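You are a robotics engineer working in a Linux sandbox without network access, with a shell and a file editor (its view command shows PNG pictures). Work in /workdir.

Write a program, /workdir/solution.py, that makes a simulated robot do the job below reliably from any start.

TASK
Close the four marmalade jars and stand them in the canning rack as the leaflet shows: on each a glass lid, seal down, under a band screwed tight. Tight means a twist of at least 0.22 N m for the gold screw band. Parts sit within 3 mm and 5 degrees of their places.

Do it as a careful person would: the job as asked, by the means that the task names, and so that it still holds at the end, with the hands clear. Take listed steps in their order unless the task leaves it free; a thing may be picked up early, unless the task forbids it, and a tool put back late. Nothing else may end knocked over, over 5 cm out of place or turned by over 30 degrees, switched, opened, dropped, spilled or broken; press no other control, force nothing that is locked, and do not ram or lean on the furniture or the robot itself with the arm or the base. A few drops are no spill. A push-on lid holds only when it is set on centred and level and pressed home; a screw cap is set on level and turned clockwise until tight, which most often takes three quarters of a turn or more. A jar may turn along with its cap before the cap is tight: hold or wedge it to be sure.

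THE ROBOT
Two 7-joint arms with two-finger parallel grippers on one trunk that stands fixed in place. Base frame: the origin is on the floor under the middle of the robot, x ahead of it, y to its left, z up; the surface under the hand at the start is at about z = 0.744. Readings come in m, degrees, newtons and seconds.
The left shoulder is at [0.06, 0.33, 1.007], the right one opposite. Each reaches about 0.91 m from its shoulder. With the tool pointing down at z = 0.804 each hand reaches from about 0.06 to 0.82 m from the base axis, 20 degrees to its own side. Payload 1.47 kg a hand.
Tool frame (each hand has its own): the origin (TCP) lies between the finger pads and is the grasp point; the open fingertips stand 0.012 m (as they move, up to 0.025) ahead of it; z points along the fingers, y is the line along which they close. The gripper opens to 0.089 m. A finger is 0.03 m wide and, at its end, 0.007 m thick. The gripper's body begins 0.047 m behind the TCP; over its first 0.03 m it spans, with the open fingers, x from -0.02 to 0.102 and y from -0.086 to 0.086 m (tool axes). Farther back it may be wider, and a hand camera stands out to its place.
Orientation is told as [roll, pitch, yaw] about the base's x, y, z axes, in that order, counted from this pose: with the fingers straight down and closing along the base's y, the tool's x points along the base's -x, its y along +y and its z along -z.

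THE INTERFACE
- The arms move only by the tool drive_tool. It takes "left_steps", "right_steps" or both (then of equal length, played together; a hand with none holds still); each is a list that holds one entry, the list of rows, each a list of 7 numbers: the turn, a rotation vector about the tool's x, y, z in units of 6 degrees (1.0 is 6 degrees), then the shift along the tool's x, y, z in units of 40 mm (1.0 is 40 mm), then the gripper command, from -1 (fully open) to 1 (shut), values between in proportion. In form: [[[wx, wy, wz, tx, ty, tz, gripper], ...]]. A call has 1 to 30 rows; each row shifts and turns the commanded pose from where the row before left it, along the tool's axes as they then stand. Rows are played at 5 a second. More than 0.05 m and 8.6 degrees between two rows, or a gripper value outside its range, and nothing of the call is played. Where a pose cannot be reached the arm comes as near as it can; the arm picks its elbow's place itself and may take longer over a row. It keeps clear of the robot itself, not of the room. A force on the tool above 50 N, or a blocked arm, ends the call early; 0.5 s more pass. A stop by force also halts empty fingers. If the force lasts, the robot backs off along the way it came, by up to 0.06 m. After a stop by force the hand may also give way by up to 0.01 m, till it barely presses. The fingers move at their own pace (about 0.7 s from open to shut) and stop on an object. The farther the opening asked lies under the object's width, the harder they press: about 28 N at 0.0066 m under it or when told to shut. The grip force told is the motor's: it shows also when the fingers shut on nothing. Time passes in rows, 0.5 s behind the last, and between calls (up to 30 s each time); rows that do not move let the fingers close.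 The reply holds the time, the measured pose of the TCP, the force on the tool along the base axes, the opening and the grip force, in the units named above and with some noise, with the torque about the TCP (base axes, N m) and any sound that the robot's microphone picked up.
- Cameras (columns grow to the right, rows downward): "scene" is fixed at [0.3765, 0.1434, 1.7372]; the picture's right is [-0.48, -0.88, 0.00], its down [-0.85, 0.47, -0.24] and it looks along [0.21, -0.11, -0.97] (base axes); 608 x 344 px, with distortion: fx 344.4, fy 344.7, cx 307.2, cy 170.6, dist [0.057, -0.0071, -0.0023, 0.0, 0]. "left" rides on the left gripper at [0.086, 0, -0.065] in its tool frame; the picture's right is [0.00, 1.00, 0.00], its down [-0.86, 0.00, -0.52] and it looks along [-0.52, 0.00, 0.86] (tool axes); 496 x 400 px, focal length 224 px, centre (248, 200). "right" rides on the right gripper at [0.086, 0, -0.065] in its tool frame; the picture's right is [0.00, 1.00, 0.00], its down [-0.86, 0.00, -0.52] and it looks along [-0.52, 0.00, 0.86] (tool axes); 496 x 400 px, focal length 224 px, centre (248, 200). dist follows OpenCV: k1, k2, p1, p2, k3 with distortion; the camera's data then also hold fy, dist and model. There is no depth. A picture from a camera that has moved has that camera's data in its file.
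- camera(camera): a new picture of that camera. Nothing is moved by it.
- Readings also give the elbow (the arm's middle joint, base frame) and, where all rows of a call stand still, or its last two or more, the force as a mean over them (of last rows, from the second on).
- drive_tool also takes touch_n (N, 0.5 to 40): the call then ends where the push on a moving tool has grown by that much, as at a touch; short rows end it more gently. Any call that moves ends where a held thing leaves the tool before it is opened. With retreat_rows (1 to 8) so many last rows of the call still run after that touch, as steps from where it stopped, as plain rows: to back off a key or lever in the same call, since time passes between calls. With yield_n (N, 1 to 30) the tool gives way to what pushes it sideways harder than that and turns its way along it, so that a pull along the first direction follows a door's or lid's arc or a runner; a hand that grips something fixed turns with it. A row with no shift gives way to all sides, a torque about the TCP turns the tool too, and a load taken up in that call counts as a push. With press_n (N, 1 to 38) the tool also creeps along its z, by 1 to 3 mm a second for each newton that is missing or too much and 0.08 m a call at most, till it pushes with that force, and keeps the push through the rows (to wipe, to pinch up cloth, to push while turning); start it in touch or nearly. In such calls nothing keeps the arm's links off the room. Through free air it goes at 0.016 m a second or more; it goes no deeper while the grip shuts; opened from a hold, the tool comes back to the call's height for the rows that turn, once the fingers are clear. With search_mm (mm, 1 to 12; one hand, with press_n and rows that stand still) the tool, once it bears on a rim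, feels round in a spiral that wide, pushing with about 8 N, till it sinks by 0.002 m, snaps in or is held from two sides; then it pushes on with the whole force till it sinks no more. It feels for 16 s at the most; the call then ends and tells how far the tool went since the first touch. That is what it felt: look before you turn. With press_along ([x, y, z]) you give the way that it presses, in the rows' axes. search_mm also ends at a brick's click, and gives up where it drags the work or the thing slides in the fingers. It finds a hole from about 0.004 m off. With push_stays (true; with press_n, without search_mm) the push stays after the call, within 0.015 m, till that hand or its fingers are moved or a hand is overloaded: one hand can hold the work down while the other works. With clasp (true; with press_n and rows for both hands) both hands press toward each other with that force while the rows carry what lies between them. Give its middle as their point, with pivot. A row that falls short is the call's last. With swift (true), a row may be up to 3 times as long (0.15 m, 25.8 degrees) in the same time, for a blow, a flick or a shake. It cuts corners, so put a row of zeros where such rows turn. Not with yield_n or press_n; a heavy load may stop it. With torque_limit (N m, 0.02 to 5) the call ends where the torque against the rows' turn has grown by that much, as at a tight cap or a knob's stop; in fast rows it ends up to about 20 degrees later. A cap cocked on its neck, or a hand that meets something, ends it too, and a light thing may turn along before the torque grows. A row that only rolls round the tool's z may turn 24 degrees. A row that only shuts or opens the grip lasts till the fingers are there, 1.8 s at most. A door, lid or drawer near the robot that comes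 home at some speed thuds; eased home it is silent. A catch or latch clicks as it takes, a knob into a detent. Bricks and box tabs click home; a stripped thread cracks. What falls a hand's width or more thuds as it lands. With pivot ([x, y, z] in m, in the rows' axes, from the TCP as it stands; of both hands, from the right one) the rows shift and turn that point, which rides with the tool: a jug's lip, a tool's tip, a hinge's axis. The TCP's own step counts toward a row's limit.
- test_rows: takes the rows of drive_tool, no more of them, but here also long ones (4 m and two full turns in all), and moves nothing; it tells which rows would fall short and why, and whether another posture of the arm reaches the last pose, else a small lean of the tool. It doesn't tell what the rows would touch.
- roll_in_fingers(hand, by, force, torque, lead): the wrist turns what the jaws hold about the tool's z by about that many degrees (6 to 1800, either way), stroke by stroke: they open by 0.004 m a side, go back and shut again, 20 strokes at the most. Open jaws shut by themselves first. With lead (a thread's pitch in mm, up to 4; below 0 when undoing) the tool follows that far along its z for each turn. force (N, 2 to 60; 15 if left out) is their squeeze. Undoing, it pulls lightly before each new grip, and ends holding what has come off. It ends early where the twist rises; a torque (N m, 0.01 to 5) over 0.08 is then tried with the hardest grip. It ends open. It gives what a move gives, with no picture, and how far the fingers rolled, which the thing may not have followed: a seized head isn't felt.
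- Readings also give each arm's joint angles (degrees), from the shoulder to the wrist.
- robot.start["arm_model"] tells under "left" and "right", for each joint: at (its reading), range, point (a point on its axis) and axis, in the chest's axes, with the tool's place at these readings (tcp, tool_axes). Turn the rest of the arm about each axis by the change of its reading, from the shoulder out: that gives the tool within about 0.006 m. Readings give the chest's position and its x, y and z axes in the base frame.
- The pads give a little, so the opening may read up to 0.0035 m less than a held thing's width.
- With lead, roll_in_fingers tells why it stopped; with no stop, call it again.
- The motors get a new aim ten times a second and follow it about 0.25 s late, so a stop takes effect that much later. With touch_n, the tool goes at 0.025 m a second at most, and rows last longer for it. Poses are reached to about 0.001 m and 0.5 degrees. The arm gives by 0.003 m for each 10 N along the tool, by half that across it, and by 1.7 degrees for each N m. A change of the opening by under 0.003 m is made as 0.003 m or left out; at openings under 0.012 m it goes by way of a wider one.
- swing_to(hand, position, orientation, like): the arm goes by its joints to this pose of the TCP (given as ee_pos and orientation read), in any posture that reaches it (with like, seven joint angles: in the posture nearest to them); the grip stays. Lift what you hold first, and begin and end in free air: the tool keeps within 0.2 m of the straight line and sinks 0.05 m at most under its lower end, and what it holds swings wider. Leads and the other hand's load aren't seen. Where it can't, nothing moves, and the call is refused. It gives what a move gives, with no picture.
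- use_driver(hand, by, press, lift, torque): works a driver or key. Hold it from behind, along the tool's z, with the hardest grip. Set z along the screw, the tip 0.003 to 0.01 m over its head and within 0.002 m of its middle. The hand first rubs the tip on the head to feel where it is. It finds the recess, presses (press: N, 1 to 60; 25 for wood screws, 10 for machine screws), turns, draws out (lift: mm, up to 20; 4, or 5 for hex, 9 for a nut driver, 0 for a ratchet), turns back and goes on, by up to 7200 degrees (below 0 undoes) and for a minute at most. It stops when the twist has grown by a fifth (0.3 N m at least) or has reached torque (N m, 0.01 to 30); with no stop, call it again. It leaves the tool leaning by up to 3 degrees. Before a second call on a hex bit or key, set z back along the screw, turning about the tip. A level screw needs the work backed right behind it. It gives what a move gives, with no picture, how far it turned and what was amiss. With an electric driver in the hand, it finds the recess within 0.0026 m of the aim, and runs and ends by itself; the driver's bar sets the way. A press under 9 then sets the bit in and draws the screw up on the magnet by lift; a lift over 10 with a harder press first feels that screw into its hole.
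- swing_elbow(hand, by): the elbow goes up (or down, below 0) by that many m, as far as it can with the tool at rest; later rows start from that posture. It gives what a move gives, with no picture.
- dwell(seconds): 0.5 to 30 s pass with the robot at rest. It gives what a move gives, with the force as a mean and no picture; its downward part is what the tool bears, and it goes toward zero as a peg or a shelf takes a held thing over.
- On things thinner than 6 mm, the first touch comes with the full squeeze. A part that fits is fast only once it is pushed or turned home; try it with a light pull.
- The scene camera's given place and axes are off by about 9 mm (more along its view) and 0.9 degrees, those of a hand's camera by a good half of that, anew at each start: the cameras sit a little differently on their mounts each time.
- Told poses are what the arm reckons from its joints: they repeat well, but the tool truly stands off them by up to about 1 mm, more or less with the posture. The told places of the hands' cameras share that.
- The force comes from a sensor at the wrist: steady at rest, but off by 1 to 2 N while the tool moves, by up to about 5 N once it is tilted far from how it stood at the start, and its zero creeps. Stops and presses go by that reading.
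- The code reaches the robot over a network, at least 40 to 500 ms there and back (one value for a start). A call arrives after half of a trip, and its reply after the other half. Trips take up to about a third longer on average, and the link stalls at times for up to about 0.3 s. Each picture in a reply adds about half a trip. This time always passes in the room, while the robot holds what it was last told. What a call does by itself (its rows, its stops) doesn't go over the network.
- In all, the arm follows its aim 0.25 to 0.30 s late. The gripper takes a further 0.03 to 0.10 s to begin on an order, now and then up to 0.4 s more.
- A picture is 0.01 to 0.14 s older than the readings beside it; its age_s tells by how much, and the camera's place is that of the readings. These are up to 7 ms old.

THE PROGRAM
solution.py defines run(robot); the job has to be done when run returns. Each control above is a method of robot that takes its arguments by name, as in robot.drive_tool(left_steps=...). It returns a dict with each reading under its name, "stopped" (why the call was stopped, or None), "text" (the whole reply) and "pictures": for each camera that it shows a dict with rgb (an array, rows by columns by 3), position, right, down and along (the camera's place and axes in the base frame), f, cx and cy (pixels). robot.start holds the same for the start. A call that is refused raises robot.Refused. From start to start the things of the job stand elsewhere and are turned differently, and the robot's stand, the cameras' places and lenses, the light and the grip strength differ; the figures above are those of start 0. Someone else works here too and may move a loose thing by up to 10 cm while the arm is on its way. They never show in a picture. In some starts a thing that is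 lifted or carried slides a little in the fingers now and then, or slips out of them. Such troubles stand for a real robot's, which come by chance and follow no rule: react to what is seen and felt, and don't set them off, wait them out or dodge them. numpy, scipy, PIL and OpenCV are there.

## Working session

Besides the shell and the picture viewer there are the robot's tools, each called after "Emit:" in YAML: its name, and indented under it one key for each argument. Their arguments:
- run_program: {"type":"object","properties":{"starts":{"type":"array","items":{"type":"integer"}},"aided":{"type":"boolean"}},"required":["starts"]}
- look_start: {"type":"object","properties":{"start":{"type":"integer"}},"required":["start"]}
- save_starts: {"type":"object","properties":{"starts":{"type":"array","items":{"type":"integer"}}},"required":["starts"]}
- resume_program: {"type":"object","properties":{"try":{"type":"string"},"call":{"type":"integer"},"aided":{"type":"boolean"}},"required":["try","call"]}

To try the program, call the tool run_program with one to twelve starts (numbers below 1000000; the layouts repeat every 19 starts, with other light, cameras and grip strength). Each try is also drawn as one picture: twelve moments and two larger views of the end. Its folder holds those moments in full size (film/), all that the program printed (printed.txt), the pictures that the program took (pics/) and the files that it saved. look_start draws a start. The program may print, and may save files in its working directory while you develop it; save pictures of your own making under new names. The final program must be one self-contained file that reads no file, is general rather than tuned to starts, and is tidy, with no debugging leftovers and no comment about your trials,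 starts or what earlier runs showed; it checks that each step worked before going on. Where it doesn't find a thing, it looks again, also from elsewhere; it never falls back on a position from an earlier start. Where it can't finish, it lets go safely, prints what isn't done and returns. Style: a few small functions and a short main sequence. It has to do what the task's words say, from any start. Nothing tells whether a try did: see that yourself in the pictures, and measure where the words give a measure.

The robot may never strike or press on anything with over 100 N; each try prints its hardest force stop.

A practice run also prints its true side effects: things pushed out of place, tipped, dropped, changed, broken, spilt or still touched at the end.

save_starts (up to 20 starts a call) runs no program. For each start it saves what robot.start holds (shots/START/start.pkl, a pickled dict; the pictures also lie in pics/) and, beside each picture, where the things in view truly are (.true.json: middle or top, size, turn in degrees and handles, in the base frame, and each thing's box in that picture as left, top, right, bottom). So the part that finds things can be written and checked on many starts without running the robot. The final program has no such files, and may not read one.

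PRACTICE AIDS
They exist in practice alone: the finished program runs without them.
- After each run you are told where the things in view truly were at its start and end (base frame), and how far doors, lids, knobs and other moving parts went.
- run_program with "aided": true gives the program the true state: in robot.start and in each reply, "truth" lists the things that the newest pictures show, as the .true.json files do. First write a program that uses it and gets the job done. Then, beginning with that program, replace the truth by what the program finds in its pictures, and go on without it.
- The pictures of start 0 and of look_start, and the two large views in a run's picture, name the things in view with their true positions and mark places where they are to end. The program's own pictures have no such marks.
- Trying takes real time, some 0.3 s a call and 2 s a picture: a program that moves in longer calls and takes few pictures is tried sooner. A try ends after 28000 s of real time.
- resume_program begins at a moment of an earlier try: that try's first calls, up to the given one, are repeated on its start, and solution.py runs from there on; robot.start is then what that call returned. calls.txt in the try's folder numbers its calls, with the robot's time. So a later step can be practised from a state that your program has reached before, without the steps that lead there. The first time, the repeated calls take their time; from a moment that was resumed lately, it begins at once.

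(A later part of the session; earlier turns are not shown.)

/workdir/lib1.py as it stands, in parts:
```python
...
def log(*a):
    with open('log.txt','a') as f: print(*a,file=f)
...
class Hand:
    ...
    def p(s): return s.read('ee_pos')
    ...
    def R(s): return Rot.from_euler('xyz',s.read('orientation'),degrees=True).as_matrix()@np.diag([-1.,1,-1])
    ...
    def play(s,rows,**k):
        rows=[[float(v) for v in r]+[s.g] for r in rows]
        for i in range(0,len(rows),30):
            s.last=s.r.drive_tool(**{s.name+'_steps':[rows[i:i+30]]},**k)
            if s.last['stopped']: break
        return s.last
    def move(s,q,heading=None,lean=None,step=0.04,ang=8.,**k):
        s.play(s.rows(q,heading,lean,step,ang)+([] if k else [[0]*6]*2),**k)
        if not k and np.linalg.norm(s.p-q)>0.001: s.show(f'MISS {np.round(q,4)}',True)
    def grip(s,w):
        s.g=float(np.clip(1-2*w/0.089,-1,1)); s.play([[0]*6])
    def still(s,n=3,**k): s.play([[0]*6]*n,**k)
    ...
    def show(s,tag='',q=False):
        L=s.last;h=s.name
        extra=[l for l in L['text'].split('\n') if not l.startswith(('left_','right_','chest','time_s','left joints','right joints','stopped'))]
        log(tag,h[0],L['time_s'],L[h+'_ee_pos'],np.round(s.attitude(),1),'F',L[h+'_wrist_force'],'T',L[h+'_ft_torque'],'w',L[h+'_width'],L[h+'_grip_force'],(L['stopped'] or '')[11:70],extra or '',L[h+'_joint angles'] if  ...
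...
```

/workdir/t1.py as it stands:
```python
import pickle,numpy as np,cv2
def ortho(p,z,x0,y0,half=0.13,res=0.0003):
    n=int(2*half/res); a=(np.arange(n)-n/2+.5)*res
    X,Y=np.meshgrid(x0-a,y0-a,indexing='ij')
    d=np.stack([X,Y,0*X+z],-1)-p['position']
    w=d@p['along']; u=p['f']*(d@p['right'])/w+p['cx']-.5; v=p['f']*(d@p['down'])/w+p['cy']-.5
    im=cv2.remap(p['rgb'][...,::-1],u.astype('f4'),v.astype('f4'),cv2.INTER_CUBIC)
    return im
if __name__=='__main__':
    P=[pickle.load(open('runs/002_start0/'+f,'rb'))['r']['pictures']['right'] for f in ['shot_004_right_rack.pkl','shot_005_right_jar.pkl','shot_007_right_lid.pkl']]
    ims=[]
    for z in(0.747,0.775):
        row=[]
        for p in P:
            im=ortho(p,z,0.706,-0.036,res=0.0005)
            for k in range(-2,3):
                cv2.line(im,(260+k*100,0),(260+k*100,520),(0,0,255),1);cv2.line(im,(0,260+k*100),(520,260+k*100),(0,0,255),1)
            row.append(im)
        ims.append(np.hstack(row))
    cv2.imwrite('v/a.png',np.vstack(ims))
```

View /workdir/v/a.png

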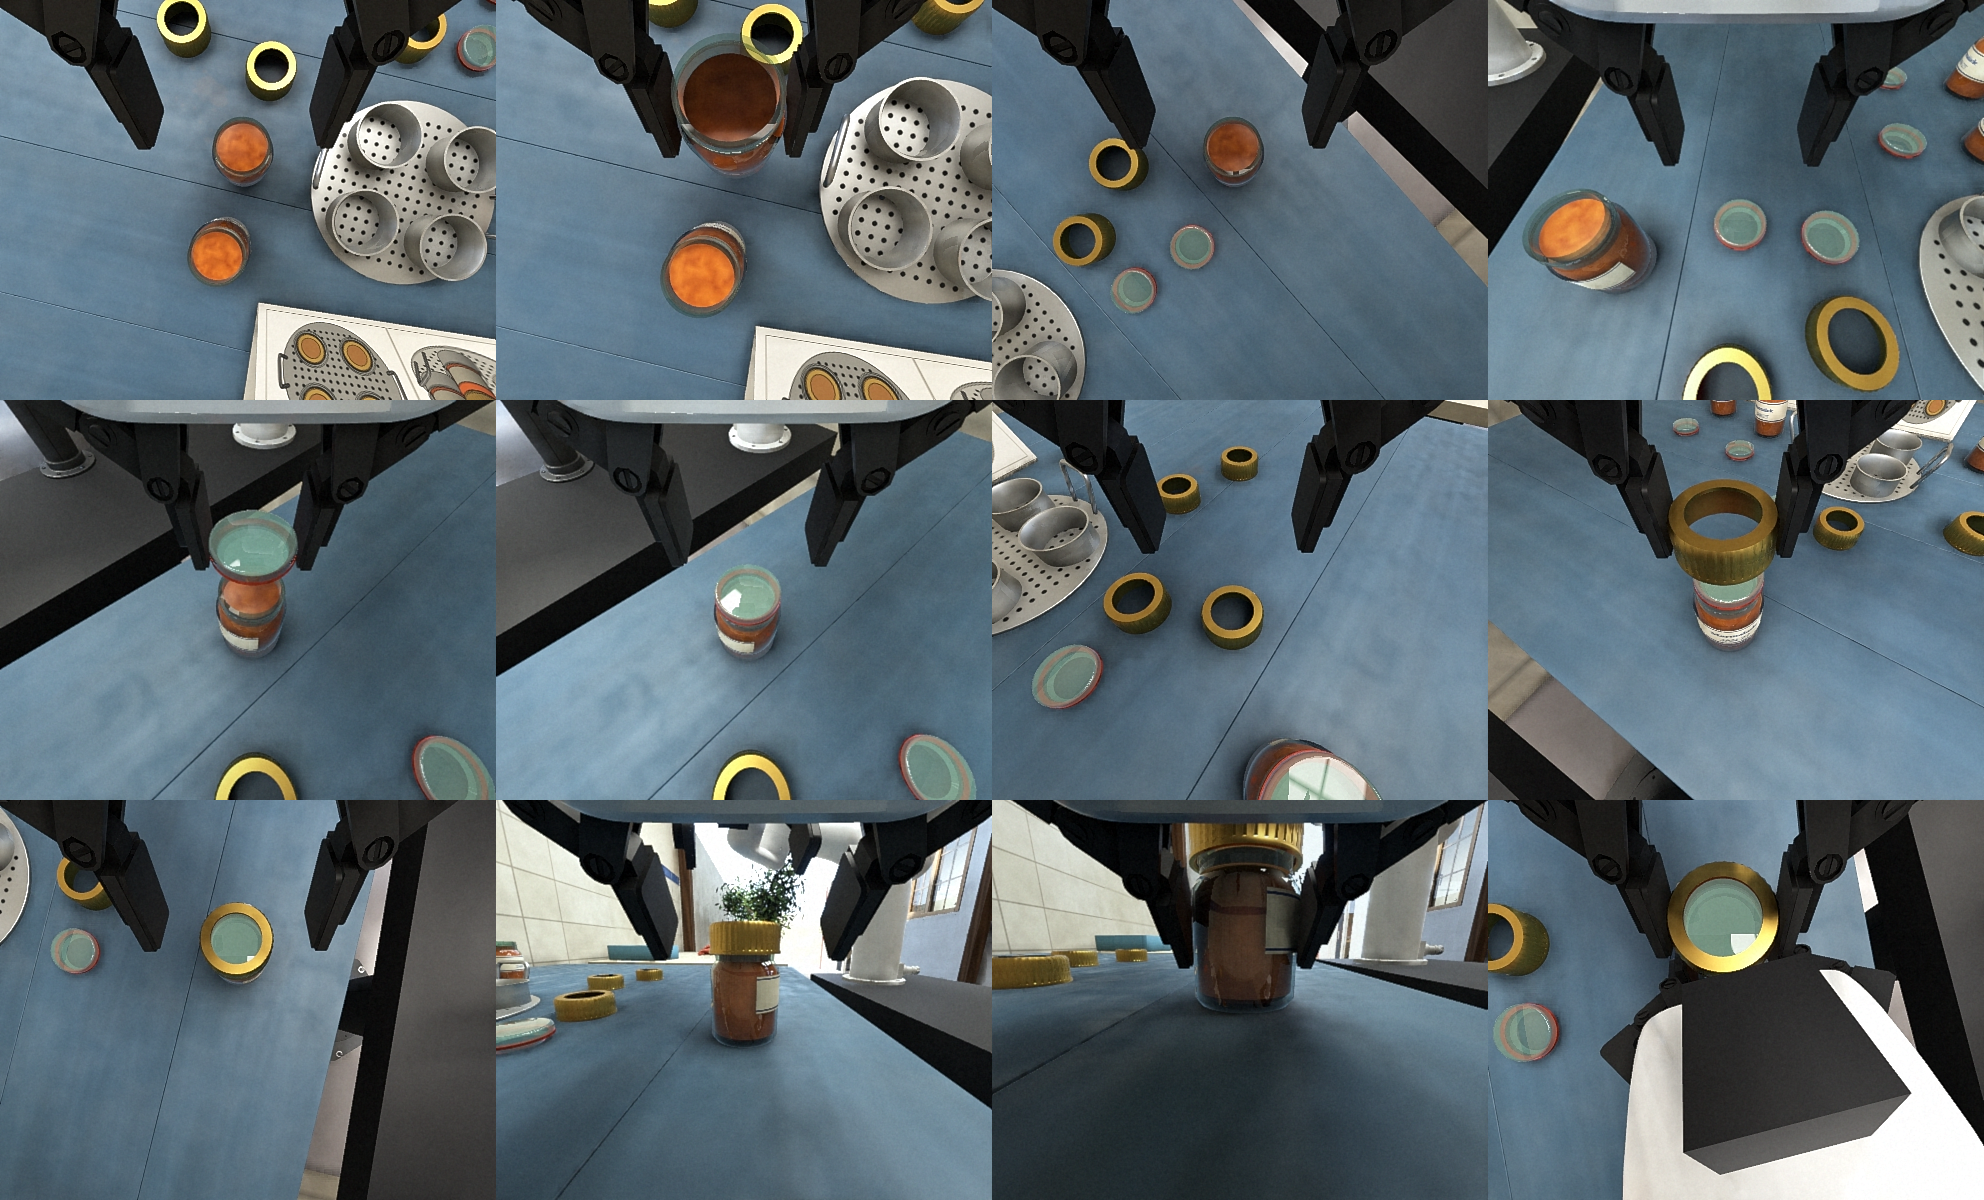

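Emit:
resume_program:
  try: "005_start0"
  call: 79
  aided: true

```text
start 0: the program ran to its end; ended at 225 s after 64 calls; force stops 0; side effects: yd marmalade3 is still touched; yd band4 is still touched; picture: runs/006_start0/film.png
truly, at the start (base frame, m): canning rack middle [0.706, -0.036, 0.771], turned -96.0 degrees; marmalade jar middle [0.775, 0.25, 0.784], turned -106.0 degrees; glass jar lid middle [0.531, 0.021, 0.751], turned -80.0 degrees; marmalade jar middle [0.739, 0.13, 0.784], turned -102.0 degrees; glass jar lid middle [0.641, 0.142, 0.751], turned -110.0 degrees; marmalade jar middle [0.702, -0.222, 0.784], turned -84.0 degrees; glass jar lid middle [0.451, 0.034, 0.751], turned -117.0 degrees; marmalade jar middle [0.795, -0.227, 0.784], turned -73.0 degrees; glass jar lid middle [0.669, 0.272, 0.751], turned -103.0 degrees; gold screw band middle [0.528, -0.057, 0.755], turned -96.0 degrees; gold screw band middle [0.598, -0.209, 0.755], turned -94.0 degrees; gold screw band middle [0.564, -0.313, 0.755], turned -84.0 degrees; gold screw band middle [0.443, -0.089, 0.755], turned -77.0 degrees
truly, at the end (base frame, m): canning rack middle [0.706, -0.036, 0.771], turned -96.0 degrees; marmalade jar middle [0.775, 0.25, 0.784], turned -106.0 degrees; glass jar lid middle [0.531, 0.021, 0.751], turned -80.0 degrees; marmalade jar middle [0.739, 0.13, 0.784], turned -102.0 degrees; glass jar lid middle [0.641, 0.142, 0.751], turned -110.0 degrees; marmalade jar middle [0.35, 0.0, 0.784], turned -58.0 degrees; glass jar lid middle [0.35, -0.001, 0.826], turned -80.0 degrees; marmalade jar middle [0.795, -0.227, 0.784], turned -73.0 degrees; glass jar lid middle [0.669, 0.272, 0.751], turned -103.0 degrees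; gold screw band middle [0.528, -0.057, 0.755], turned -96.0 degrees; gold screw band middle [0.598, -0.209, 0.755], turned -94.0 degrees; gold screw band middle [0.564, -0.313, 0.755], turned -84.0 degrees; gold screw band middle [0.35, 0.0, 0.824], turned -89.0 degrees
```

```bash
cd /workdir; ./L 260
```

```text
MISS [ 0.351 -0.005  0.836] r 135.8 [0.349, -0.0046, 0.8354] [105.1  30.1] F [-0.3, 0.0, 0.0] T [0.0, -0.03, 0.0] w 0.0701 0.0   [128.0, -66.8, -94.0, 141.5, -64.2, 41.6, -26.8]
grip r 138.8 [0.3504, -0.0046, 0.8363] [104.8  30.3] F [2.6, 1.7, 1.1] T [0.26, -0.24, -0.04] w 0.0549 27.7   
[(' jar', -57.0), (' lid', -80.0), ('band', 25.0)] L-0.06 r 141.4 [0.3501, -0.0046, 0.8363] [100.1  30.1] F [3.2, 0.2, 2.3] T [0.22, -0.06, 0.03] w 0.0549 27.7   
[(' jar', -57.0), (' lid', -80.0), ('band', 20.0)] L0.02 r 144.3 [0.3498, -0.0048, 0.8365] [95.1 30.3] F [2.8, 1.7, 2.2] T [-0.09, 0.01, -0.04] w 0.0549 27.5   
[(' jar', -57.0), (' lid', -80.0), ('band', 15.0)] L-0.03 r 147.1 [0.3496, -0.0048, 0.8364] [90.3 30.3] F [3.6, 1.8, 2.1] T [-0.13, -0.13, 0.04] w 0.0549 27.8   
[(' jar', -57.0), (' lid', -80.0), ('band', 10.0)] L0.03 r 149.9 [0.3491, -0.0049, 0.8361] [85.2 30.3] F [3.5, 1.5, 2.3] T [0.2, -0.07, -0.03] w 0.0549 27.6   
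[(' jar', -57.0), (' lid', -80.0), ('band', 5.0)] L-0.02 r 152.7 [0.3488, -0.0047, 0.836] [80.  30.3] F [2.4, -0.4, 2.9] T [-0.14, -0.15, 0.01] w 0.0549 27.6   
[(' jar', -57.0), (' lid', -80.0), ('band', 0.0)] L-0.03 r 155.5 [0.3485, -0.0048, 0.8359] [75.3 30.3] F [3.3, 2.0, 2.8] T [0.01, 0.02, 0.02] w 0.0549 27.8   
MISS [ 0.351 -0.005  0.836] r 159.0 [0.3492, -0.0051, 0.8357] [105.   30.3] F [0.2, 0.2, -0.3] T [0.0, 0.04, 0.03] w 0.0701 0.1   [127.9, -66.4, -94.1, 141.5, -63.0, 41.4, -27.3]
grip r 161.9 [0.351, -0.0054, 0.8366] [104.5  30.3] F [2.6, -2.5, 1.6] T [0.12, 0.08, -0.01] w 0.0549 27.4   
[(' jar', -57.0), (' lid', -80.0), ('band', -5.0)] L0.03 r 164.6 [0.3507, -0.0053, 0.8365] [99.9 30.3] F [2.2, -0.8, 2.5] T [-0.02, 0.02, -0.04] w 0.0549 27.6   
[(' jar', -57.0), (' lid', -80.0), ('band', -10.0)] L0.01 r 167.4 [0.3502, -0.0052, 0.8365] [94.5 30.3] F [3.6, -0.4, 2.7] T [0.15, -0.04, -0.06] w 0.0549 28.2   
[(' jar', -57.0), (' lid', -80.0), ('band', -15.0)] L-0.01 r 170.2 [0.35, -0.005, 0.8365] [89.6 30.2] F [2.3, -1.1, 2.3] T [0.16, -0.01, 0.01] w 0.0549 27.9   
[(' jar', -57.0), (' lid', -80.0), ('band', -20.0)] L-0.08 r 173.0 [0.3491, -0.0052, 0.8363] [84.6 30.3] F [4.2, -1.7, 3.5] T [0.09, 0.01, 0.03] w 0.0549 27.7   
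[(' jar', -57.0), (' lid', -80.0), ('band', -24.0)] L0.02 r 175.8 [0.3487, -0.0052, 0.8363] [80.  30.3] F [3.4, -1.7, 2.6] T [-0.06, 0.01, -0.01] w 0.0549 27.2   
[(' jar', -57.0), (' lid', -80.0), ('band', -30.0)] L-0.07 r 178.7 [0.3486, -0.0049, 0.8365] [74.6 30.1] F [3.3, -1.6, 2.9] T [0.16, -0.11, -0.01] w 0.0549 28.2   
MISS [ 0.351 -0.005  0.836] r 182.5 [0.3487, -0.004, 0.8353] [105.4  30.3] F [0.3, 0.1, -0.4] T [0.02, 0.05, 0.04] w 0.0701 0.0   [128.2, -65.8, -94.3, 141.5, -62.7, 40.8, -27.8]
grip r 185.6 [0.3505, -0.0051, 0.8362] [105.3  30.3] F [3.6, 0.5, 1.0] T [0.09, 0.07, 0.01] w 0.0549 27.5   
[(' jar', -57.0), (' lid', -80.0), ('band', -35.0)] L-0.09 r 188.2 [0.3503, -0.005, 0.8361] [100.3  30.3] F [3.9, 0.7, 1.4] T [0.07, 0.05, 0.03] w 0.0549 27.1   
[(' jar', -57.0), (' lid', -80.0), ('band', -39.0)] L-0.01 r 191.0 [0.35, -0.005, 0.8361] [95.5 30.2] F [3.5, 0.2, 1.4] T [-0.04, 0.1, 0.02] w 0.0549 27.5   
[(' jar', -57.0), (' lid', -80.0), ('band', -45.0)] L0.04 r 193.8 [0.3496, -0.0049, 0.8361] [90.3 30.2] F [3.0, -0.3, 1.8] T [0.03, 0.04, -0.03] w 0.0549 28.1   
[(' jar', -57.0), (' lid', -80.0), ('band', -50.0)] L0.0 r 196.6 [0.3491, -0.0051, 0.8362] [85.1 30.3] F [3.5, 0.6, 1.4] T [-0.09, 0.03, -0.03] w 0.0549 27.4   
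[(' jar', -57.0), (' lid', -80.0), ('band', -55.0)] L-0.04 r 199.4 [0.3487, -0.005, 0.8362] [80.1 30.3] F [3.4, 0.4, 1.1] T [-0.12, 0.04, 0.01] w 0.0549 27.8   
[(' jar', -57.0), (' lid', -80.0), ('band', -60.0)] L0.0 r 202.3 [0.3484, -0.0047, 0.836] [75.2 30.2] F [3.3, 0.2, 0.8] T [-0.07, -0.02, -0.04] w 0.0549 27.8   
grip r 208.3 [0.3516, -0.0046, 0.8366] [105.3  30.4] F [1.4, 0.4, 0.1] T [0.06, 0.04, 0.05] w 0.0549 27.4   
[(' jar', -57.0), (' lid', -80.0), ('band', -65.0)] L-0.06 r 210.9 [0.3514, -0.0046, 0.8366] [100.4  30.4] F [0.8, 0.1, -0.1] T [0.08, 0.01, 0.05] w 0.0549 27.6   
[(' jar', -57.0), (' lid', -80.0), ('band', -70.0)] L-0.01 r 213.7 [0.351, -0.0046, 0.8365] [95.2 30.4] F [0.3, 0.3, 0.0] T [-0.16, -0.02, 0.01] w 0.0549 27.5   
[(' jar', -57.0), (' lid', -80.0), ('band', -74.0)] L-0.03 r 216.6 [0.3504, -0.0047, 0.8364] [90.5 30.5] F [1.2, -0.2, -0.1] T [0.13, -0.01, 0.05] w 0.0549 27.6   
[(' jar', -57.0), (' lid', -80.0), ('band', -80.0)] L0.03 r 219.4 [0.3499, -0.0048, 0.8363] [85.3 30.5] F [0.7, -0.3, 0.3] T [-0.15, 0.04, 0.02] w 0.0549 27.1   
[(' jar', -57.0), (' lid', -80.0), ('band', -84.0)] L-0.05 r 222.2 [0.3496, -0.0047, 0.8365] [80.6 30.5] F [0.5, -0.1, 0.0] T [0.22, -0.04, 0.03] w 0.0549 27.9   
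[(' jar', -58.0), (' lid', -80.0), ('band', -89.0)] L-0.2 r 225.1 [0.3487, -0.0047, 0.8365] [75.8 30.3] F [0.3, -0.7, 1.0] T [-0.05, 0.0, 0.24] w 0.0549 27.8   
```

```bash
cd /workdir; ls; tail -3 runs/006_start0/calls.txt; cat > e6.py <<'EOF'
def run(robot):
    L=Hand(robot,'left');R=Hand(robot,'right'); T=0.744; W=np.array([0.35,0.0])
    def tr(): return [(t['name'][-4:],t['yaw']) for t in robot.camera(camera='right')['truth'] if np.linalg.norm(t['centre'][:2]-W)<0.02]
    for i in range(3):
        R.last=robot.dwell(seconds=1.0); R.show(f"dwell {R.last['left_ft_torque']}")
    for s in range(2):
        R.grip(0.07); R.move([W[0]+0.001,W[1]-0.005,T+0.092],105); R.grip(0); R.still(); R.show(f'grip {tr()}')
        for i in range(10):
            k=R.R.T@[0,0,-1]; pv=R.R.T@(np.array([*W,R.p[2]])-R.p)
            R.play([[*(k*1/6),0,0,0]]*(1+2*s)+[[0]*6]*3,pivot=[float(v) for v in pv]); 
            R.show(f"{tr()} L{R.last['left_ft_torque'][2]}")
EOF
cat lib1.py e6.py > solution.py
```

```text
L
e1.py
e2.py
e3.py
e4.py
e5.py
lib0.py
lib1.py
mont.py
pics
runs
shots
shots.py
solution.py
start0
t1.py
v
141 222.3 s camera
142 225.1 s drive_tool
143 225.2 s camera
```

Emit:
resume_program:
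  try: "006_start0"
  call: 142
  aided: true

```text
start 0: the program ran to its end; ended at 278 s after 53 calls; force stops 0; side effects: yd marmalade3 is still touched; yd band4 is still touched; picture: runs/007_start0/film.png
truly, at the start (base frame, m): canning rack middle [0.706, -0.036, 0.771], turned -96.0 degrees; marmalade jar middle [0.775, 0.25, 0.784], turned -106.0 degrees; glass jar lid middle [0.531, 0.021, 0.751], turned -80.0 degrees; marmalade jar middle [0.739, 0.13, 0.784], turned -102.0 degrees; glass jar lid middle [0.641, 0.142, 0.751], turned -110.0 degrees; marmalade jar middle [0.702, -0.222, 0.784], turned -84.0 degrees; glass jar lid middle [0.451, 0.034, 0.751], turned -117.0 degrees; marmalade jar middle [0.795, -0.227, 0.784], turned -73.0 degrees; glass jar lid middle [0.669, 0.272, 0.751], turned -103.0 degrees; gold screw band middle [0.528, -0.057, 0.755], turned -96.0 degrees; gold screw band middle [0.598, -0.209, 0.755], turned -94.0 degrees; gold screw band middle [0.564, -0.313, 0.755], turned -84.0 degrees; gold screw band middle [0.443, -0.089, 0.755], turned -77.0 degrees
truly, at the end (base frame, m): canning rack middle [0.706, -0.036, 0.771], turned -96.0 degrees; marmalade jar middle [0.775, 0.25, 0.784], turned -106.0 degrees; glass jar lid middle [0.531, 0.021, 0.751], turned -80.0 degrees; marmalade jar middle [0.739, 0.13, 0.784], turned -102.0 degrees; glass jar lid middle [0.641, 0.142, 0.751], turned -110.0 degrees; marmalade jar middle [0.35, 0.001, 0.784], turned -58.0 degrees; glass jar lid middle [0.35, 0.0, 0.826], turned -82.0 degrees; marmalade jar middle [0.795, -0.227, 0.784], turned -73.0 degrees; glass jar lid middle [0.669, 0.272, 0.751], turned -103.0 degrees; gold screw band middle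 [0.528, -0.057, 0.755], turned -96.0 degrees; gold screw band middle [0.598, -0.209, 0.755], turned -94.0 degrees; gold screw band middle [0.564, -0.313, 0.755], turned -84.0 degrees; gold screw band middle [0.35, 0.001, 0.824], turned -95.0 degrees
```

```bash
cd /workdir; ./L 260
```

```text
dwell [-0.15, -0.18, -0.34] r 226.7 [0.349, -0.0047, 0.8365] [75.7 30.3] F [1.2, -0.6, 0.1] T [0.12, 0.02, 0.36] w 0.0549 27.5   
dwell [0.09, 0.04, -0.1] r 228.3 [0.349, -0.0047, 0.8365] [75.7 30.3] F [0.2, -0.7, 0.7] T [-0.12, -0.06, 0.1] w 0.0549 27.4   
dwell [0.21, -0.08, -0.16] r 229.9 [0.349, -0.0046, 0.8365] [75.7 30.3] F [0.5, -0.8, 0.6] T [-0.17, 0.0, 0.22] w 0.0549 27.8   
grip [(' jar', -57.0), (' lid', -80.0), ('band', -89.0)] r 235.8 [0.3511, -0.0052, 0.8361] [105.1  30.3] F [2.5, -1.2, 0.1] T [0.14, 0.04, 0.04] w 0.0552 27.8   
[(' jar', -58.0), (' lid', -80.0), ('band', -89.0)] L-0.27 r 237.4 [0.3511, -0.0052, 0.8361] [104.5  30.3] F [1.5, -1.1, 0.1] T [0.04, 0.05, 0.29] w 0.0552 28.2   
[(' jar', -58.0), (' lid', -81.0), ('band', -90.0)] L-0.41 r 239.0 [0.3511, -0.0053, 0.8361] [103.7  30.3] F [1.3, -0.2, 0.3] T [-0.08, 0.03, 0.4] w 0.0552 27.6   
[(' jar', -58.0), (' lid', -81.0), ('band', -91.0)] L-0.44 r 240.7 [0.351, -0.0053, 0.8361] [103.1  30.3] F [1.4, 0.1, 0.1] T [-0.01, -0.04, 0.42] w 0.0552 27.6   
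[(' jar', -58.0), (' lid', -81.0), ('band', -92.0)] L-0.56 r 242.3 [0.3508, -0.0053, 0.8361] [102.2  30.4] F [1.6, -0.4, 0.4] T [-0.02, 0.04, 0.58] w 0.0552 27.7   
[(' jar', -58.0), (' lid', -81.0), ('band', -92.0)] L-0.75 r 243.9 [0.3505, -0.0052, 0.8361] [101.4  30.2] F [2.0, -1.3, 0.3] T [0.1, 0.0, 0.76] w 0.0552 28.3   
[(' jar', -58.0), (' lid', -82.0), ('band', -93.0)] L-0.82 r 245.5 [0.3503, -0.0052, 0.8361] [100.6  30.3] F [1.9, -0.7, 0.6] T [0.02, -0.11, 0.82] w 0.0552 27.8   
[(' jar', -59.0), (' lid', -82.0), ('band', -93.0)] L-0.78 r 247.1 [0.3502, -0.0051, 0.836] [99.6 30.3] F [2.6, 0.1, 0.2] T [0.03, 0.05, 0.82] w 0.0552 28.0   
[(' jar', -59.0), (' lid', -82.0), ('band', -94.0)] L-0.94 r 248.7 [0.3502, -0.0052, 0.836] [98.8 30.4] F [0.9, 0.6, 0.4] T [0.13, 0.09, 1.0] w 0.0552 27.8   
[(' jar', -59.0), (' lid', -82.0), ('band', -94.0)] L-0.91 r 250.3 [0.3502, -0.005, 0.836] [97.7 30.1] F [2.1, 0.1, 0.5] T [0.19, -0.01, 0.97] w 0.0555 28.3   
[(' jar', -59.0), (' lid', -82.0), ('band', -95.0)] L-0.94 r 251.9 [0.3499, -0.0047, 0.8359] [96.8 30.2] F [2.1, 0.5, 0.3] T [0.08, -0.05, 0.98] w 0.0555 27.7   
grip [(' jar', -57.0), (' lid', -81.0), ('band', -93.0)] r 257.3 [0.3515, -0.0051, 0.8364] [104.9  30.1] F [2.7, -1.5, -0.2] T [0.04, 0.06, 0.05] w 0.0555 27.6   
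[(' jar', -58.0), (' lid', -81.0), ('band', -94.0)] L-0.24 r 259.4 [0.3512, -0.0048, 0.8366] [102.5  30. ] F [2.2, 0.9, 0.6] T [-0.06, 0.13, 0.32] w 0.0552 26.5   
[(' jar', -58.0), (' lid', -82.0), ('band', -94.0)] L-0.64 r 261.4 [0.3504, -0.0041, 0.8367] [100.2  29.9] F [2.1, 0.6, 0.8] T [0.03, 0.06, 0.73] w 0.0549 26.0   
[(' jar', -59.0), (' lid', -83.0), ('band', -95.0)] L-0.86 r 263.4 [0.3501, -0.0043, 0.8366] [97.8 30.4] F [-0.5, 1.6, 0.4] T [0.17, 0.01, 0.89] w 0.0552 26.4   
[(' jar', -59.0), (' lid', -83.0), ('band', -96.0)] L-0.93 r 265.4 [0.35, -0.0044, 0.8366] [94.7 30. ] F [-0.4, 0.7, 0.9] T [0.14, -0.01, 0.96] w 0.0555 28.3   
[(' jar', -59.0), (' lid', -83.0), ('band', -96.0)] L-0.71 r 267.4 [0.3497, -0.0039, 0.8366] [91.3 30.3] F [0.3, 3.4, -0.2] T [0.1, 0.0, 0.75] w 0.0564 28.0   
[(' jar', -59.0), (' lid', -83.0), ('band', -96.0)] L-0.65 r 269.4 [0.3497, -0.0043, 0.8365] [88.2 30.3] F [0.2, 3.1, 0.1] T [0.1, 0.01, 0.68] w 0.0564 28.2   
[(' jar', -58.0), (' lid', -82.0), ('band', -96.0)] L-0.5 r 271.4 [0.3495, -0.0047, 0.836] [84.9 30.2] F [1.3, 0.1, 0.8] T [-0.09, -0.02, 0.52] w 0.0567 28.2   
[(' jar', -58.0), (' lid', -82.0), ('band', -96.0)] L-0.47 r 273.4 [0.3492, -0.0044, 0.8361] [82.  30.3] F [0.8, 2.6, 1.0] T [0.07, 0.02, 0.47] w 0.0567 28.3   
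[(' jar', -58.0), (' lid', -82.0), ('band', -96.0)] L-0.31 r 275.4 [0.3491, -0.0047, 0.8359] [78.7 30.2] F [1.0, -1.6, -0.4] T [-0.03, -0.01, 0.3] w 0.0564 28.1   
[(' jar', -58.0), (' lid', -82.0), ('band', -95.0)] L-0.24 r 277.5 [0.3489, -0.0049, 0.8358] [75.8 30.2] F [1.1, -3.2, 0.0] T [-0.04, 0.02, 0.27] w 0.0561 28.1   
```

```bash
cd /workdir; cat > e7.py <<'EOF'
def run(robot):
    L=Hand(robot,'left');R=Hand(robot,'right'); T=0.744; W=np.array([0.35,0.0])
    def tr(H):
        ts=[t for t in robot.camera(camera=H.name)['truth'] if np.linalg.norm(t['centre'][:2]-W)<0.04]
        log('    ',*[(t['name'][-4:],t['centre'],t['tilt']) for t in ts])
        return np.array([t for t in ts if t['name'].endswith('jar')][0]['centre'][:2])
    j=W
    for o in ([0.0015,0],[-0.0025,0],[0.004,0],[0,0]):
        L.move([*(j+o),T+0.113]); L.move([*(j+o),T+0.095],step=0.002,touch_n=3); L.show(f'lid {o}'); j=tr(L)
        if o[0]: L.move(L.p+[0,0,0.01])
    L.grip(0.065); L.move([*W,T+0.15]); L.move([0.40,0.3,0.95])
    l=np.array([0.443,-0.089]); R.grip(0.07); R.move([*l,0.87],40,0); R.move([*l,T+0.026],step=0.02); R.move([*l,T+0.026]); R.grip(0.04); R.show('band')
    R.move([*l,T+0.14]); R.move([*W,T+0.14])
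    for o in ([0.0015,0],[-0.0025,0],[0.004,0],[-0.006,0],[0,0]):
        R.move([*(j+o),T+0.12]); R.move([*(j+o),T+0.09],step=0.003,touch_n=3); R.show(f'band {o}'); j=tr(R)
        R.move([*R.p[:2],T+0.12]); tr(R)
EOF
cat lib1.py e7.py > solution.py; sed -n 20,30p runs/005_start0/calls.txt
```

```text
20 41.6 s drive_tool
21 43.4 s drive_tool
22 45.0 s drive_tool
23 47.2 s drive_tool
24 47.3 s camera
25 48.6 s drive_tool
26 51.0 s drive_tool
27 52.1 s drive_tool
28 53.5 s drive_tool
29 53.6 s camera
30 56.3 s drive_tool
```

Emit:
resume_program:
  try: "005_start0"
  call: 25
  aided: true

```text
start 0: the program ran to its end; ended at 105 s after 50 calls; force stops 0; side effects: yd band4 is still touched; picture: runs/008_start0/film.png
truly, at the start (base frame, m): canning rack middle [0.706, -0.036, 0.771], turned -96.0 degrees; marmalade jar middle [0.775, 0.25, 0.784], turned -106.0 degrees; glass jar lid middle [0.531, 0.021, 0.751], turned -80.0 degrees; marmalade jar middle [0.739, 0.13, 0.784], turned -102.0 degrees; glass jar lid middle [0.641, 0.142, 0.751], turned -110.0 degrees; marmalade jar middle [0.702, -0.222, 0.784], turned -84.0 degrees; glass jar lid middle [0.451, 0.034, 0.751], turned -117.0 degrees; marmalade jar middle [0.795, -0.227, 0.784], turned -73.0 degrees; glass jar lid middle [0.669, 0.272, 0.751], turned -103.0 degrees; gold screw band middle [0.528, -0.057, 0.755], turned -96.0 degrees; gold screw band middle [0.598, -0.209, 0.755], turned -94.0 degrees; gold screw band middle [0.564, -0.313, 0.755], turned -84.0 degrees; gold screw band middle [0.443, -0.089, 0.755], turned -77.0 degrees
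truly, at the end (base frame, m): canning rack middle [0.706, -0.036, 0.771], turned -96.0 degrees; marmalade jar middle [0.775, 0.25, 0.784], turned -106.0 degrees; glass jar lid middle [0.531, 0.021, 0.751], turned -80.0 degrees; marmalade jar middle [0.739, 0.13, 0.784], turned -102.0 degrees; glass jar lid middle [0.641, 0.142, 0.751], turned -110.0 degrees; marmalade jar middle [0.357, 0.002, 0.784], turned -50.0 degrees; glass jar lid middle [0.357, 0.002, 0.826], turned -52.0 degrees; marmalade jar middle [0.795, -0.227, 0.784], turned -73.0 degrees; glass jar lid middle [0.669, 0.272, 0.751], turned -103.0 degrees; gold screw band middle [0.528, -0.057, 0.755], turned -96.0 degrees; gold screw band middle [0.598, -0.209, 0.755], turned -94.0 degrees; gold screw band middle [0.564, -0.313, 0.755], turned -84.0 degrees; gold screw band middle [0.352, 0.002, 0.85], turned -78.0 degrees
```

```bash
cd /workdir; ./L 150
```

```text
lid [0.0015, 0] l 52.1 [0.351, -0.0003, 0.8466] [-45.1   0.1] F [-0.7, 0.3, 0.4] T [0.03, 0.01, 0.0] w 0.0477 26.7 row 8 (left hand): the force on the
     (' jar', [0.351, 0.0, 0.784], 0) (' lid', [0.351, 0.0, 0.826], 0)
lid [-0.0025, 0] l 57.0 [0.3496, 0.0004, 0.847] [-45.1   0. ] F [0.0, 0.5, 0.7] T [0.02, -0.01, -0.01] w 0.0477 27.1 row 8 (left hand): the force on t
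     (' jar', [0.35, 0.0, 0.784], 0) (' lid', [0.35, 0.0, 0.827], 0)
MISS [3.496e-01 4.000e-04 8.570e-01] l 58.4 [0.3484, -0.0001, 0.8569] [-45.1  -0. ] F [0.0, 0.0, -0.5] T [0.01, 0.0, 0.0] w 0.0477 27.3   [36.9, 3.3, 
MISS [0.354 0.    0.857] l 59.7 [0.3549, 0.0005, 0.8565] [-45.1   0.1] F [0.1, -0.1, -0.4] T [0.02, 0.02, 0.0] w 0.0477 27.2   [36.4, 3.9, 11.7, 132.2
lid [0.004, 0] l 61.3 [0.354, -0.0001, 0.8505] [-45.1  -0. ] F [0.2, -0.2, 0.2] T [0.01, 0.02, -0.01] w 0.0477 27.3 row 5 (left hand): the force on th
     (' jar', [0.35, 0.0, 0.784], 0) (' lid', [0.354, 0.0, 0.83], 1)
lid [0, 0] l 66.1 [0.3506, -0.0003, 0.8465] [-45.1  -0. ] F [-0.2, 0.4, 0.5] T [-0.01, -0.02, 0.0] w 0.0477 27.2 row 8 (left hand): the force on the t
     (' jar', [0.35, 0.0, 0.784], 0) (' lid', [0.351, 0.0, 0.826], 1)
MISS [0.4  0.3  0.95] l 71.4 [0.399, 0.3005, 0.951] [-45.1  -0.1] F [0.0, 0.0, -0.1] T [0.02, 0.01, 0.0] w 0.0645 0.1   [18.0, -24.9, -11.8, 143.2, -5
band r 79.0 [0.4427, -0.0884, 0.7706] [40.2  0.1] F [-0.1, 0.0, -0.1] T [0.02, -0.02, -0.01] w 0.0567 28.0   
band [0.0015, 0] r 85.9 [0.3522, -0.0005, 0.8447] [40.   0.2] F [0.5, 1.1, -0.5] T [0.04, 0.01, 0.0] w 0.0567 28.0 row 8 (right hand): the force on th
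     (' jar', [0.353, 0.0, 0.784], 1) (' lid', [0.352, -0.001, 0.826], 1) ('band', [0.352, -0.001, 0.829], 1)
MISS [ 3.522e-01 -5.000e-04  8.640e-01] r 87.3 [0.3516, -0.0001, 0.8653] [40. -0.] F [0.0, 0.1, -0.2] T [-0.02, -0.01, 0.0] w 0.0567 28.2   [146.0, -3
     (' jar', [0.353, 0.003, 0.784], 0) (' lid', [0.352, 0.003, 0.826], 0) ('band', [0.351, 0.0, 0.85], 1)
band [-0.0025, 0] r 90.2 [0.3508, 0.0001, 0.8567] [40.   0.2] F [-0.2, 0.4, -0.3] T [0.07, -0.11, 0.01] w 0.0567 27.7 row 4 (right hand): the force on
     (' jar', [0.352, 0.003, 0.784], 0) (' lid', [0.351, 0.002, 0.827], 3) ('band', [0.351, 0.0, 0.841], 2)
     (' jar', [0.353, 0.003, 0.784], 0) (' lid', [0.352, 0.002, 0.826], 0) ('band', [0.35, 0.0, 0.848], 1)
MISS [0.356 0.003 0.864] r 93.1 [0.3562, 0.0018, 0.8634] [40.   0.1] F [-0.4, -0.1, -0.5] T [0.02, -0.07, 0.0] w 0.0567 27.2   [147.7, -32.3, -94.3, 1
band [0.004, 0] r 94.4 [0.356, 0.0028, 0.8594] [40.  -0.1] F [-0.3, -0.2, -0.1] T [0.03, -0.06, 0.0] w 0.0567 27.4 row 3 (right hand): the force on th
     (' jar', [0.353, 0.003, 0.784], 0) (' lid', [0.352, 0.003, 0.826], 0) ('band', [0.356, 0.003, 0.844], 0)
     (' jar', [0.353, 0.003, 0.784], 0) (' lid', [0.352, 0.003, 0.826], 0) ('band', [0.356, 0.003, 0.849], 0)
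band [-0.006, 0] r 98.5 [0.3461, 0.0035, 0.8592] [40.1 -0.1] F [-0.1, -0.3, 0.4] T [0.03, -0.03, 0.0] w 0.0567 27.7 row 4 (right hand): the force on t
     (' jar', [0.353, 0.003, 0.784], 0) (' lid', [0.352, 0.003, 0.826], 0) ('band', [0.346, 0.004, 0.844], 0)
     (' jar', [0.353, 0.003, 0.784], 0) (' lid', [0.352, 0.003, 0.826], 0) ('band', [0.346, 0.003, 0.849], 0)
band [0, 0] r 103.6 [0.3533, 0.0026, 0.8443] [40.   0.1] F [0.6, -0.2, 0.4] T [0.01, 0.04, 0.0] w 0.0567 27.7 row 8 (right hand): the force on the too
     (' jar', [0.353, 0.002, 0.784], 0) (' lid', [0.353, 0.002, 0.826], 0) ('band', [0.353, 0.002, 0.829], 0)
MISS [0.3533 0.0026 0.864 ] r 105.0 [0.3526, 0.0026, 0.8651] [40.   0.1] F [0.0, -0.3, -0.5] T [0.04, -0.02, 0.0] w 0.0567 27.5   [147.2, -31.5, -93.6
     (' jar', [0.357, 0.002, 0.784], 0) (' lid', [0.357, 0.002, 0.826], 0) ('band', [0.352, 0.002, 0.85], 0)
```

```bash
cd /workdir; mkdir -p old; mv e?.py lib0.py lib1.py t1.py old/; cat > aided.py <<'EOF'
import pickle
import cv2
import numpy as np
from scipy.spatial.transform import Rotation as Rot
UP = np.array([0.0, 0.0, 1.0])
def log(*a):
    with open('log.txt','a') as f: print(*a,file=f)
def wrap(a): return (a+180)%360-180
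def way(h): return np.array([np.cos(np.radians(h)),np.sin(np.radians(h)),0])
def axes(heading,lean): return Rot.from_euler('yz',[-lean,heading],degrees=True).as_matrix()@np.diag([1.,-1,-1])
def fingertip(w): return np.interp(w,[0,.03,.048,.057,.07,.089],[.0245,.025,.0231,.0216,.0186,.012])
SIZE={'jar':(.028,.08),'lid':(.024,.014),'band':(.0285,.022),'rack':(.118,.055),'closed':(.0285,.096)}
class Hand:
    n=0
    def __init__(s,robot,name):
        s.r=robot; s.name=name; s.last=robot.start; s.side=1 if name=='left' else -1
        s.shoulder=np.array([0.06,0.33*s.side,1.007]); s.g=-1.
        s.heading=s.radial(s.p)+s.side*s.read('joint angles')[6]; s.sync()
    def read(s,k): return np.array(s.last[s.name+'_'+k])
    @property
    def p(s): return s.read('ee_pos')
    @property
    def R(s): return Rot.from_euler('xyz',s.read('orientation'),degrees=True).as_matrix()@np.diag([-1.,1,-1])
    def radial(s,p): return np.degrees(np.arctan2(p[1]-s.shoulder[1],p[0]-s.shoulder[0]))
    def sync(s):
        R=s.R; s.aim,s.aimR=s.p,R
        s.heading+=wrap(np.degrees(np.arctan2(R[0,1],-R[1,1]))-s.heading); s.lean=np.degrees(np.arctan2(R[2,0],-R[2,2]))
    def reaches(s,p,heading,lean):
        z=axes(heading,lean)[:,2]; d=p-0.247*z-s.shoulder
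        return np.hypot(d@z,np.linalg.norm(np.cross(d,z))-0.076)<0.638
    def play(s,rows,**k):
        rows=[[float(v) for v in r]+[s.g] for r in rows]
        for i in range(0,len(rows),30):
            s.last=s.r.drive_tool(**{s.name+'_steps':[rows[i:i+30]]},**k)
            if s.last['stopped']: break
        if s.last['stopped'] or 'press_n' in k: s.sync()
        s.show()
        return s.last['stopped']
    def move(s,q,heading=None,lean=None,step=0.045,**k):
        q=np.array(q,float); h0,l0,p,R=s.heading,s.lean,s.aim,s.aimR
        h1=h0 if heading is None else heading; l1=l0 if lean is None else lean
        n=int(max(1,np.ceil(np.linalg.norm(q-p)/step),np.ceil(np.hypot(h1-h0,l1-l0)/8.3)))
        w=np.ones(n) if k or n<2 else np.r_[.4,np.ones(n-1),.45,.15]
        w/=w.sum(); rows=[]
        for d,c in zip(w,np.cumsum(w)):
            Q=axes(h0+c*(h1-h0),l0+c*(l1-l0))
            rows.append([*Rot.from_matrix(R.T@Q).as_rotvec(degrees=True)/6,*(R.T@(q-p)*d/0.04)]); R=Q
        s.aim,s.aimR,s.heading,s.lean=q,R,h1,l1
        return s.play(rows,**k)
    def roll(s,heading,step=23,**k):
        d=s.heading-heading; n=int(np.ceil(abs(d)/step))+1
        s.heading=heading; s.aimR=s.aimR@Rot.from_euler('z',d,degrees=True).as_matrix()
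        return s.play([[0,0,d/n/6,0,0,0]]*n,**k)
    def lower(s,q,gap,depth,force=4):
        s.move(q+UP*(gap+0.008)); s.move(s.aim+(q+UP*gap-s.p))
        e=q-s.p; e[2]=0
        return s.move(s.aim+0.6*e-UP*(gap+depth),step=0.003,touch_n=force)
    def grip(s,w):
        s.g=float(np.clip(1-2*w/0.089,-1,1)); s.play([[0]*6])
    def open(s,w): s.g=float(np.clip(1-2*w/0.089,-1,1))
    def look(s,tag=''):
        s.play([[0]*6])
        r=s.r.camera(camera=s.name); Hand.n+=1
        pickle.dump({'r':r,'p':s.p,'R':s.R,'w':s.read('width')},open(f'shot_{Hand.n:03d}_{s.name}_{tag}.pkl','wb'))
        log('LOOK',Hand.n,tag,*[(t['name'][-4:],t['centre'],t['yaw'],t['tilt']) for t in r['truth'] if np.linalg.norm(t['centre'][:2]-s.p[:2])<0.065])
        return [(t['name'].split()[-1],np.array([*t['centre'][:2],t['centre'][2]-SIZE[t['name'].split()[-1]][1]/2]),t['yaw']) for t in r['truth'] if t['name'].split()[-1] in SIZE]
    def show(s):
        L=s.last;h=s.name
        extra=[l for l in L['text'].split('\n') if not l.startswith(('left_','right_','chest','time_s','left joints','right joints','stopped'))]
        log(h[0],L['time_s'],L[h+'_ee_pos'],'e',np.round((s.p-s.aim)*1e3,1),round(s.heading),round(s.lean),'F',L[h+'_wrist_force'],'Tz',L[h+'_ft_torque'][2],'w',L[h+'_width'],L[h+'_grip_force'],[round(a) for a in L[h+'_joint angles']],(L['stopped'] or '')[11:100],extra or '')
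def hull(w):
    h=w/2; tip=fingertip(w)
    P=[(x,s*(h+o),tip-b) for x in(-.015,0,.015) for s in(-1,1) for o,b in((0,0),(.008,0),(.013,.025),(.032,.042),(.045,.062))]
    P+=[(x,y,-.047) for x in(-.02,.02) for y in np.linspace(-.06,.06,5)]
    P+=[(x,y,-.047) for x in(.06,.102) for y in(-.025,0,.025)]
    return np.array(P)
def clearance(P,things):
    return min([np.maximum(np.linalg.norm((P-t[1])[:,:2],axis=1)-SIZE[t[0]][0],P[:,2]-t[1][2]-SIZE[t[0]][1]).min() for t in things]+[1])
OPEN={'jar':.076,'lid':.062,'band':.071}
def grasp_point(kind,p,heading,lean):
    a=np.radians(lean)
    if kind=='jar': return p+UP*0.056-0.012*axes(heading,lean)[:,2]
    z=fingertip(2*SIZE[kind][0])*np.cos(a)+0.015*np.sin(a)+0.003
    return p+UP*z-np.tan(a)*(z-0.011)*way(heading)
def plan(H,kind,p,things,prefer):
    others=[t for t in things if np.linalg.norm((t[1]-p)[:2])>0.02]; best=None
    for lean in ((30,40,50,60) if kind=='jar' else (0,10,20,30)):
        for h in H.radial(p)+(np.arange(-75,76,15) if lean else np.arange(-135,136,15)):
            q=grasp_point(kind,p,h,lean)
            if H.reaches(q,h,lean) and H.reaches(np.r_[q[:2],p[2]+0.13],h,lean):
                c=clearance(q+hull(OPEN[kind])@axes(h,lean).T,others)
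                cost=-min(c,0.015)*3e4+abs(h-prefer)+lean*6
                if best is None or cost<best[0]: best=(cost,h,lean,c)
    return best
def near(things,kind,p): return min([t for t in things if t[0]==kind],key=lambda t:np.linalg.norm((t[1]-p)[:2]))
class Job:
    def __init__(s,robot):
        s.robot=robot; s.L=Hand(robot,'left'); s.R=Hand(robot,'right'); s.things=[]
    def look(s,H,tag):
        seen=H.look(tag)
        for t in seen:
            if abs(t[1][2]-s.T)<0.003: s.things=[o for o in s.things if np.linalg.norm(o[1]-t[1])>0.02]+[t]
        return seen
    def at(s,p,z): return np.array([p[0],p[1],s.T+z])
    def park(s,H,heading=None,lean=None):
        H.move([0.36,0.33*H.side,s.T+0.19],heading,lean)
    def pick(s,H,kind,p,prefer):
        H.open(OPEN[kind])
        for i in range(4):
            _,h,lean,c=plan(H,kind,p,s.things,prefer); log('PICK',kind,p,h,lean,c)
            H.move(s.at(grasp_point(kind,p,h,lean),0.135),h,lean)
            old=p; s.things=[o for o in s.things if np.linalg.norm(o[1]-old)>0.02]
            p=near([t for t in s.look(H,'pick'+kind) if t[1][2]<s.T+0.003],kind,p)[1]
            if np.linalg.norm(p-old)>0.01: log('MOVED',old,p); continue
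            q=grasp_point(kind,s.at(p,0),h,lean)
            if H.lower(q,0.045 if kind=='jar' else SIZE[kind][1],0): log('BUMP')
            H.grip(0)
            if H.read('width')<0.03: log('EMPTY'); H.grip(OPEN[kind]); H.move(s.at(q,0.135)); continue
            H.held=H.R.T@(s.at(p,0)-H.p); H.held[1]=0
            s.things=[o for o in s.things if np.linalg.norm(o[1]-p)>0.02]
            return
    def tcp(s,H,p,h=None): return p-axes(H.heading if h is None else h,H.lean)@H.held
    def inhand(s,H,seen,kind):
        new=H.R.T@(near(seen,kind,H.p)[1]-H.p)
        if H.read('width')<0.03:
            log('LOST'); s.robot.camera(camera='scene'); raise SystemError
        if np.linalg.norm(new-H.held)>0.002: log('SLID',H.held,new); H.held=new
    def one(s,k):
        L,R=s.L,s.R
        rack=near(s.things,'rack',UP)
        jar=min([t[1] for t in s.things if t[0]=='jar'],key=lambda p:np.linalg.norm(p[:2]-[.35,0]))
        H=L if jar[1]>rack[1][1] else R
        s.pick(H,'jar',jar,H.radial(jar))
        W=max([np.array([rack[1][0]-d,y,s.T]) for d in(.33,.35,.37) for y in np.arange(-.06,.061,.02)],
              key=lambda p:min(0.07,clearance(p+np.array([[0,0,0],[0,.06,0],[0,.12,0]]),s.things))-0.1*abs(p[1])+0.1*p[0])
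        log('W',W)
        z=next(z for z in(.04,.07,.1) if clearance(np.linspace(s.at(jar,z),s.at(W,z),20),[t for t in s.things if SIZE[t[0]][1]>z-.012])>.045 or z==.1)
        H.move(H.aim+UP*z,step=0.015); s.inhand(H,s.look(H,'liftjar'),'jar')
        h=H.radial(W); H.move(s.tcp(H,W+UP*z,h),h,step=0.035); s.inhand(H,s.look(H,'heldjar'),'jar')
        H.move(s.tcp(H,W+UP*0.008),step=0.02); H.move(H.aim-UP*0.016,step=0.003,touch_n=4); H.grip(0.08); H.move(s.at(H.aim,0.135)); W=near(s.look(H,'jarW'),'jar',W)[1]
        if H is R: s.park(R)
        for H,kind,h,z in((L,'lid',-90,0.075),(R,'band',110,0.074)):
            c=[t[1] for t in s.things if t[0]==kind]
            p=min(c,key=lambda p:plan(H,kind,p,s.things,h)[0]+300*np.linalg.norm(p-W))
            s.pick(H,kind,p,h); H.move(s.at(H.aim,0.13),step=0.03); s.inhand(H,s.look(H,'lift'+kind),kind)
            H.move(s.at(W-0.06*way(h),0.13),h); seen=s.look(H,'held'+kind); s.inhand(H,seen,kind); W=s.at(near(seen,'jar',W)[1],0)
            H.move(s.at(s.tcp(H,W),0.13)); H.lower(s.tcp(H,W+UP*z),0.009 if kind=='lid' else 0.018,0.005); log('SEAT',kind,(H.p+H.R@H.held-W).round(4))
            if kind=='lid':
                H.grip(0.07); H.move(s.at(H.aim,0.135)); H.move(s.at(W-0.06*way(h),0.135)); s.look(H,'lidon'); s.park(L,0,0)
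        R.roll(-90,step=16,press_n=6,torque_limit=0.2); R.grip(0.07); R.roll(215); R.grip(0); R.roll(-90,step=16,press_n=6,torque_limit=0.2); log('DOWN',(H.p+H.R@H.held-W).round(4))
        R.grip(0.078); R.move(s.at(R.aim,0.15)); R.roll(105); R.move(s.at(W,0.15),105,30); W=s.at(near(s.look(R,'closed'),'band',W)[1],0)
        L.open(0.085); L.roll(90); L.move(W+[0,0.14,0.13],90,-45); L.move(W+[0,0.06,0.07]); s.look(L,'side'); L.move(W+[0,0.0125,0.044],step=0.005,touch_n=5); L.grip(0)
        q=W+UP*0.092-0.005*way(105)
        for i in range(6):
            R.move(q+UP*0.03*(i==0),105); R.move(q,step=0.005,touch_n=5); R.grip(0)
            a=R.aimR.T@-UP; pv=R.aimR.T@(s.at(W,R.aim[2]-s.T)-R.aim)
            st=R.play([[*(a/6),0,0,0]]*30,pivot=[float(v) for v in pv],torque_limit=0.35); R.sync()
            for _ in range(3): R.play([[0]*6]*2)
            if st: break
            R.grip(0.07)
        s.look(R,'tight')
        L.grip(0.085); L.move(W+[0,0.09,0.09]); s.park(L,60,0)
        R.held=R.R.T@(W-R.p); R.held[1]=0
        def cup(): return rack[1]+0.0665*way(rack[2]+90+[45,-45,135,-135][k])+UP*0.004
        R.move(R.aim+UP*0.05,step=0.015); s.inhand(R,s.look(R,'liftclosed'),'jar'); h=R.radial(cup())
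        R.move(s.tcp(R,s.at(cup(),0.05)-0.06*way(h),h),h,step=0.035); seen=s.look(R,'overrack'); s.inhand(R,seen,'jar'); rack=near(seen,'rack',UP)
        R.move(s.tcp(R,s.at(cup(),0.05))); R.lower(s.tcp(R,cup()),0.032,0.006); log('CUP',(R.p+R.R@R.held-cup()).round(4))
        R.grip(0.07); R.move(s.at(R.aim,0.15)); s.look(R,'inrack'); s.things.append(('closed',s.at(cup(),0),0))
        s.park(R,0,0)
def run(robot):
    J=Job(robot); J.T=robot.start['truth'][0]['foot_top_z'][0]
    J.park(J.R)
    for H in (J.L,J.R):
        p=np.array([0.52,0.07*H.side,J.T+0.17]); r=H.radial(p)
        H.move(p,r-150*H.side,0); J.look(H,'cal')
        for a in(-60,120,30): H.roll(r+a*H.side); J.look(H,'cal')
        p=np.array([0.62,0.0,J.T+0.14]); H.move(p,H.radial(p),30); J.look(H,'cal')
        p=np.array([0.64,0.22*H.side,J.T+0.24]); H.move(p,0,30); J.look(H,'cal')
        J.park(H,0,0)
    pickle.dump({'r':robot.camera(camera='scene')},open('scene.pkl','wb'))
    try:
        for k in range(4): J.one(k)
    except SystemError: pass
EOF
cp aided.py solution.py
```

```text
(no output)
```

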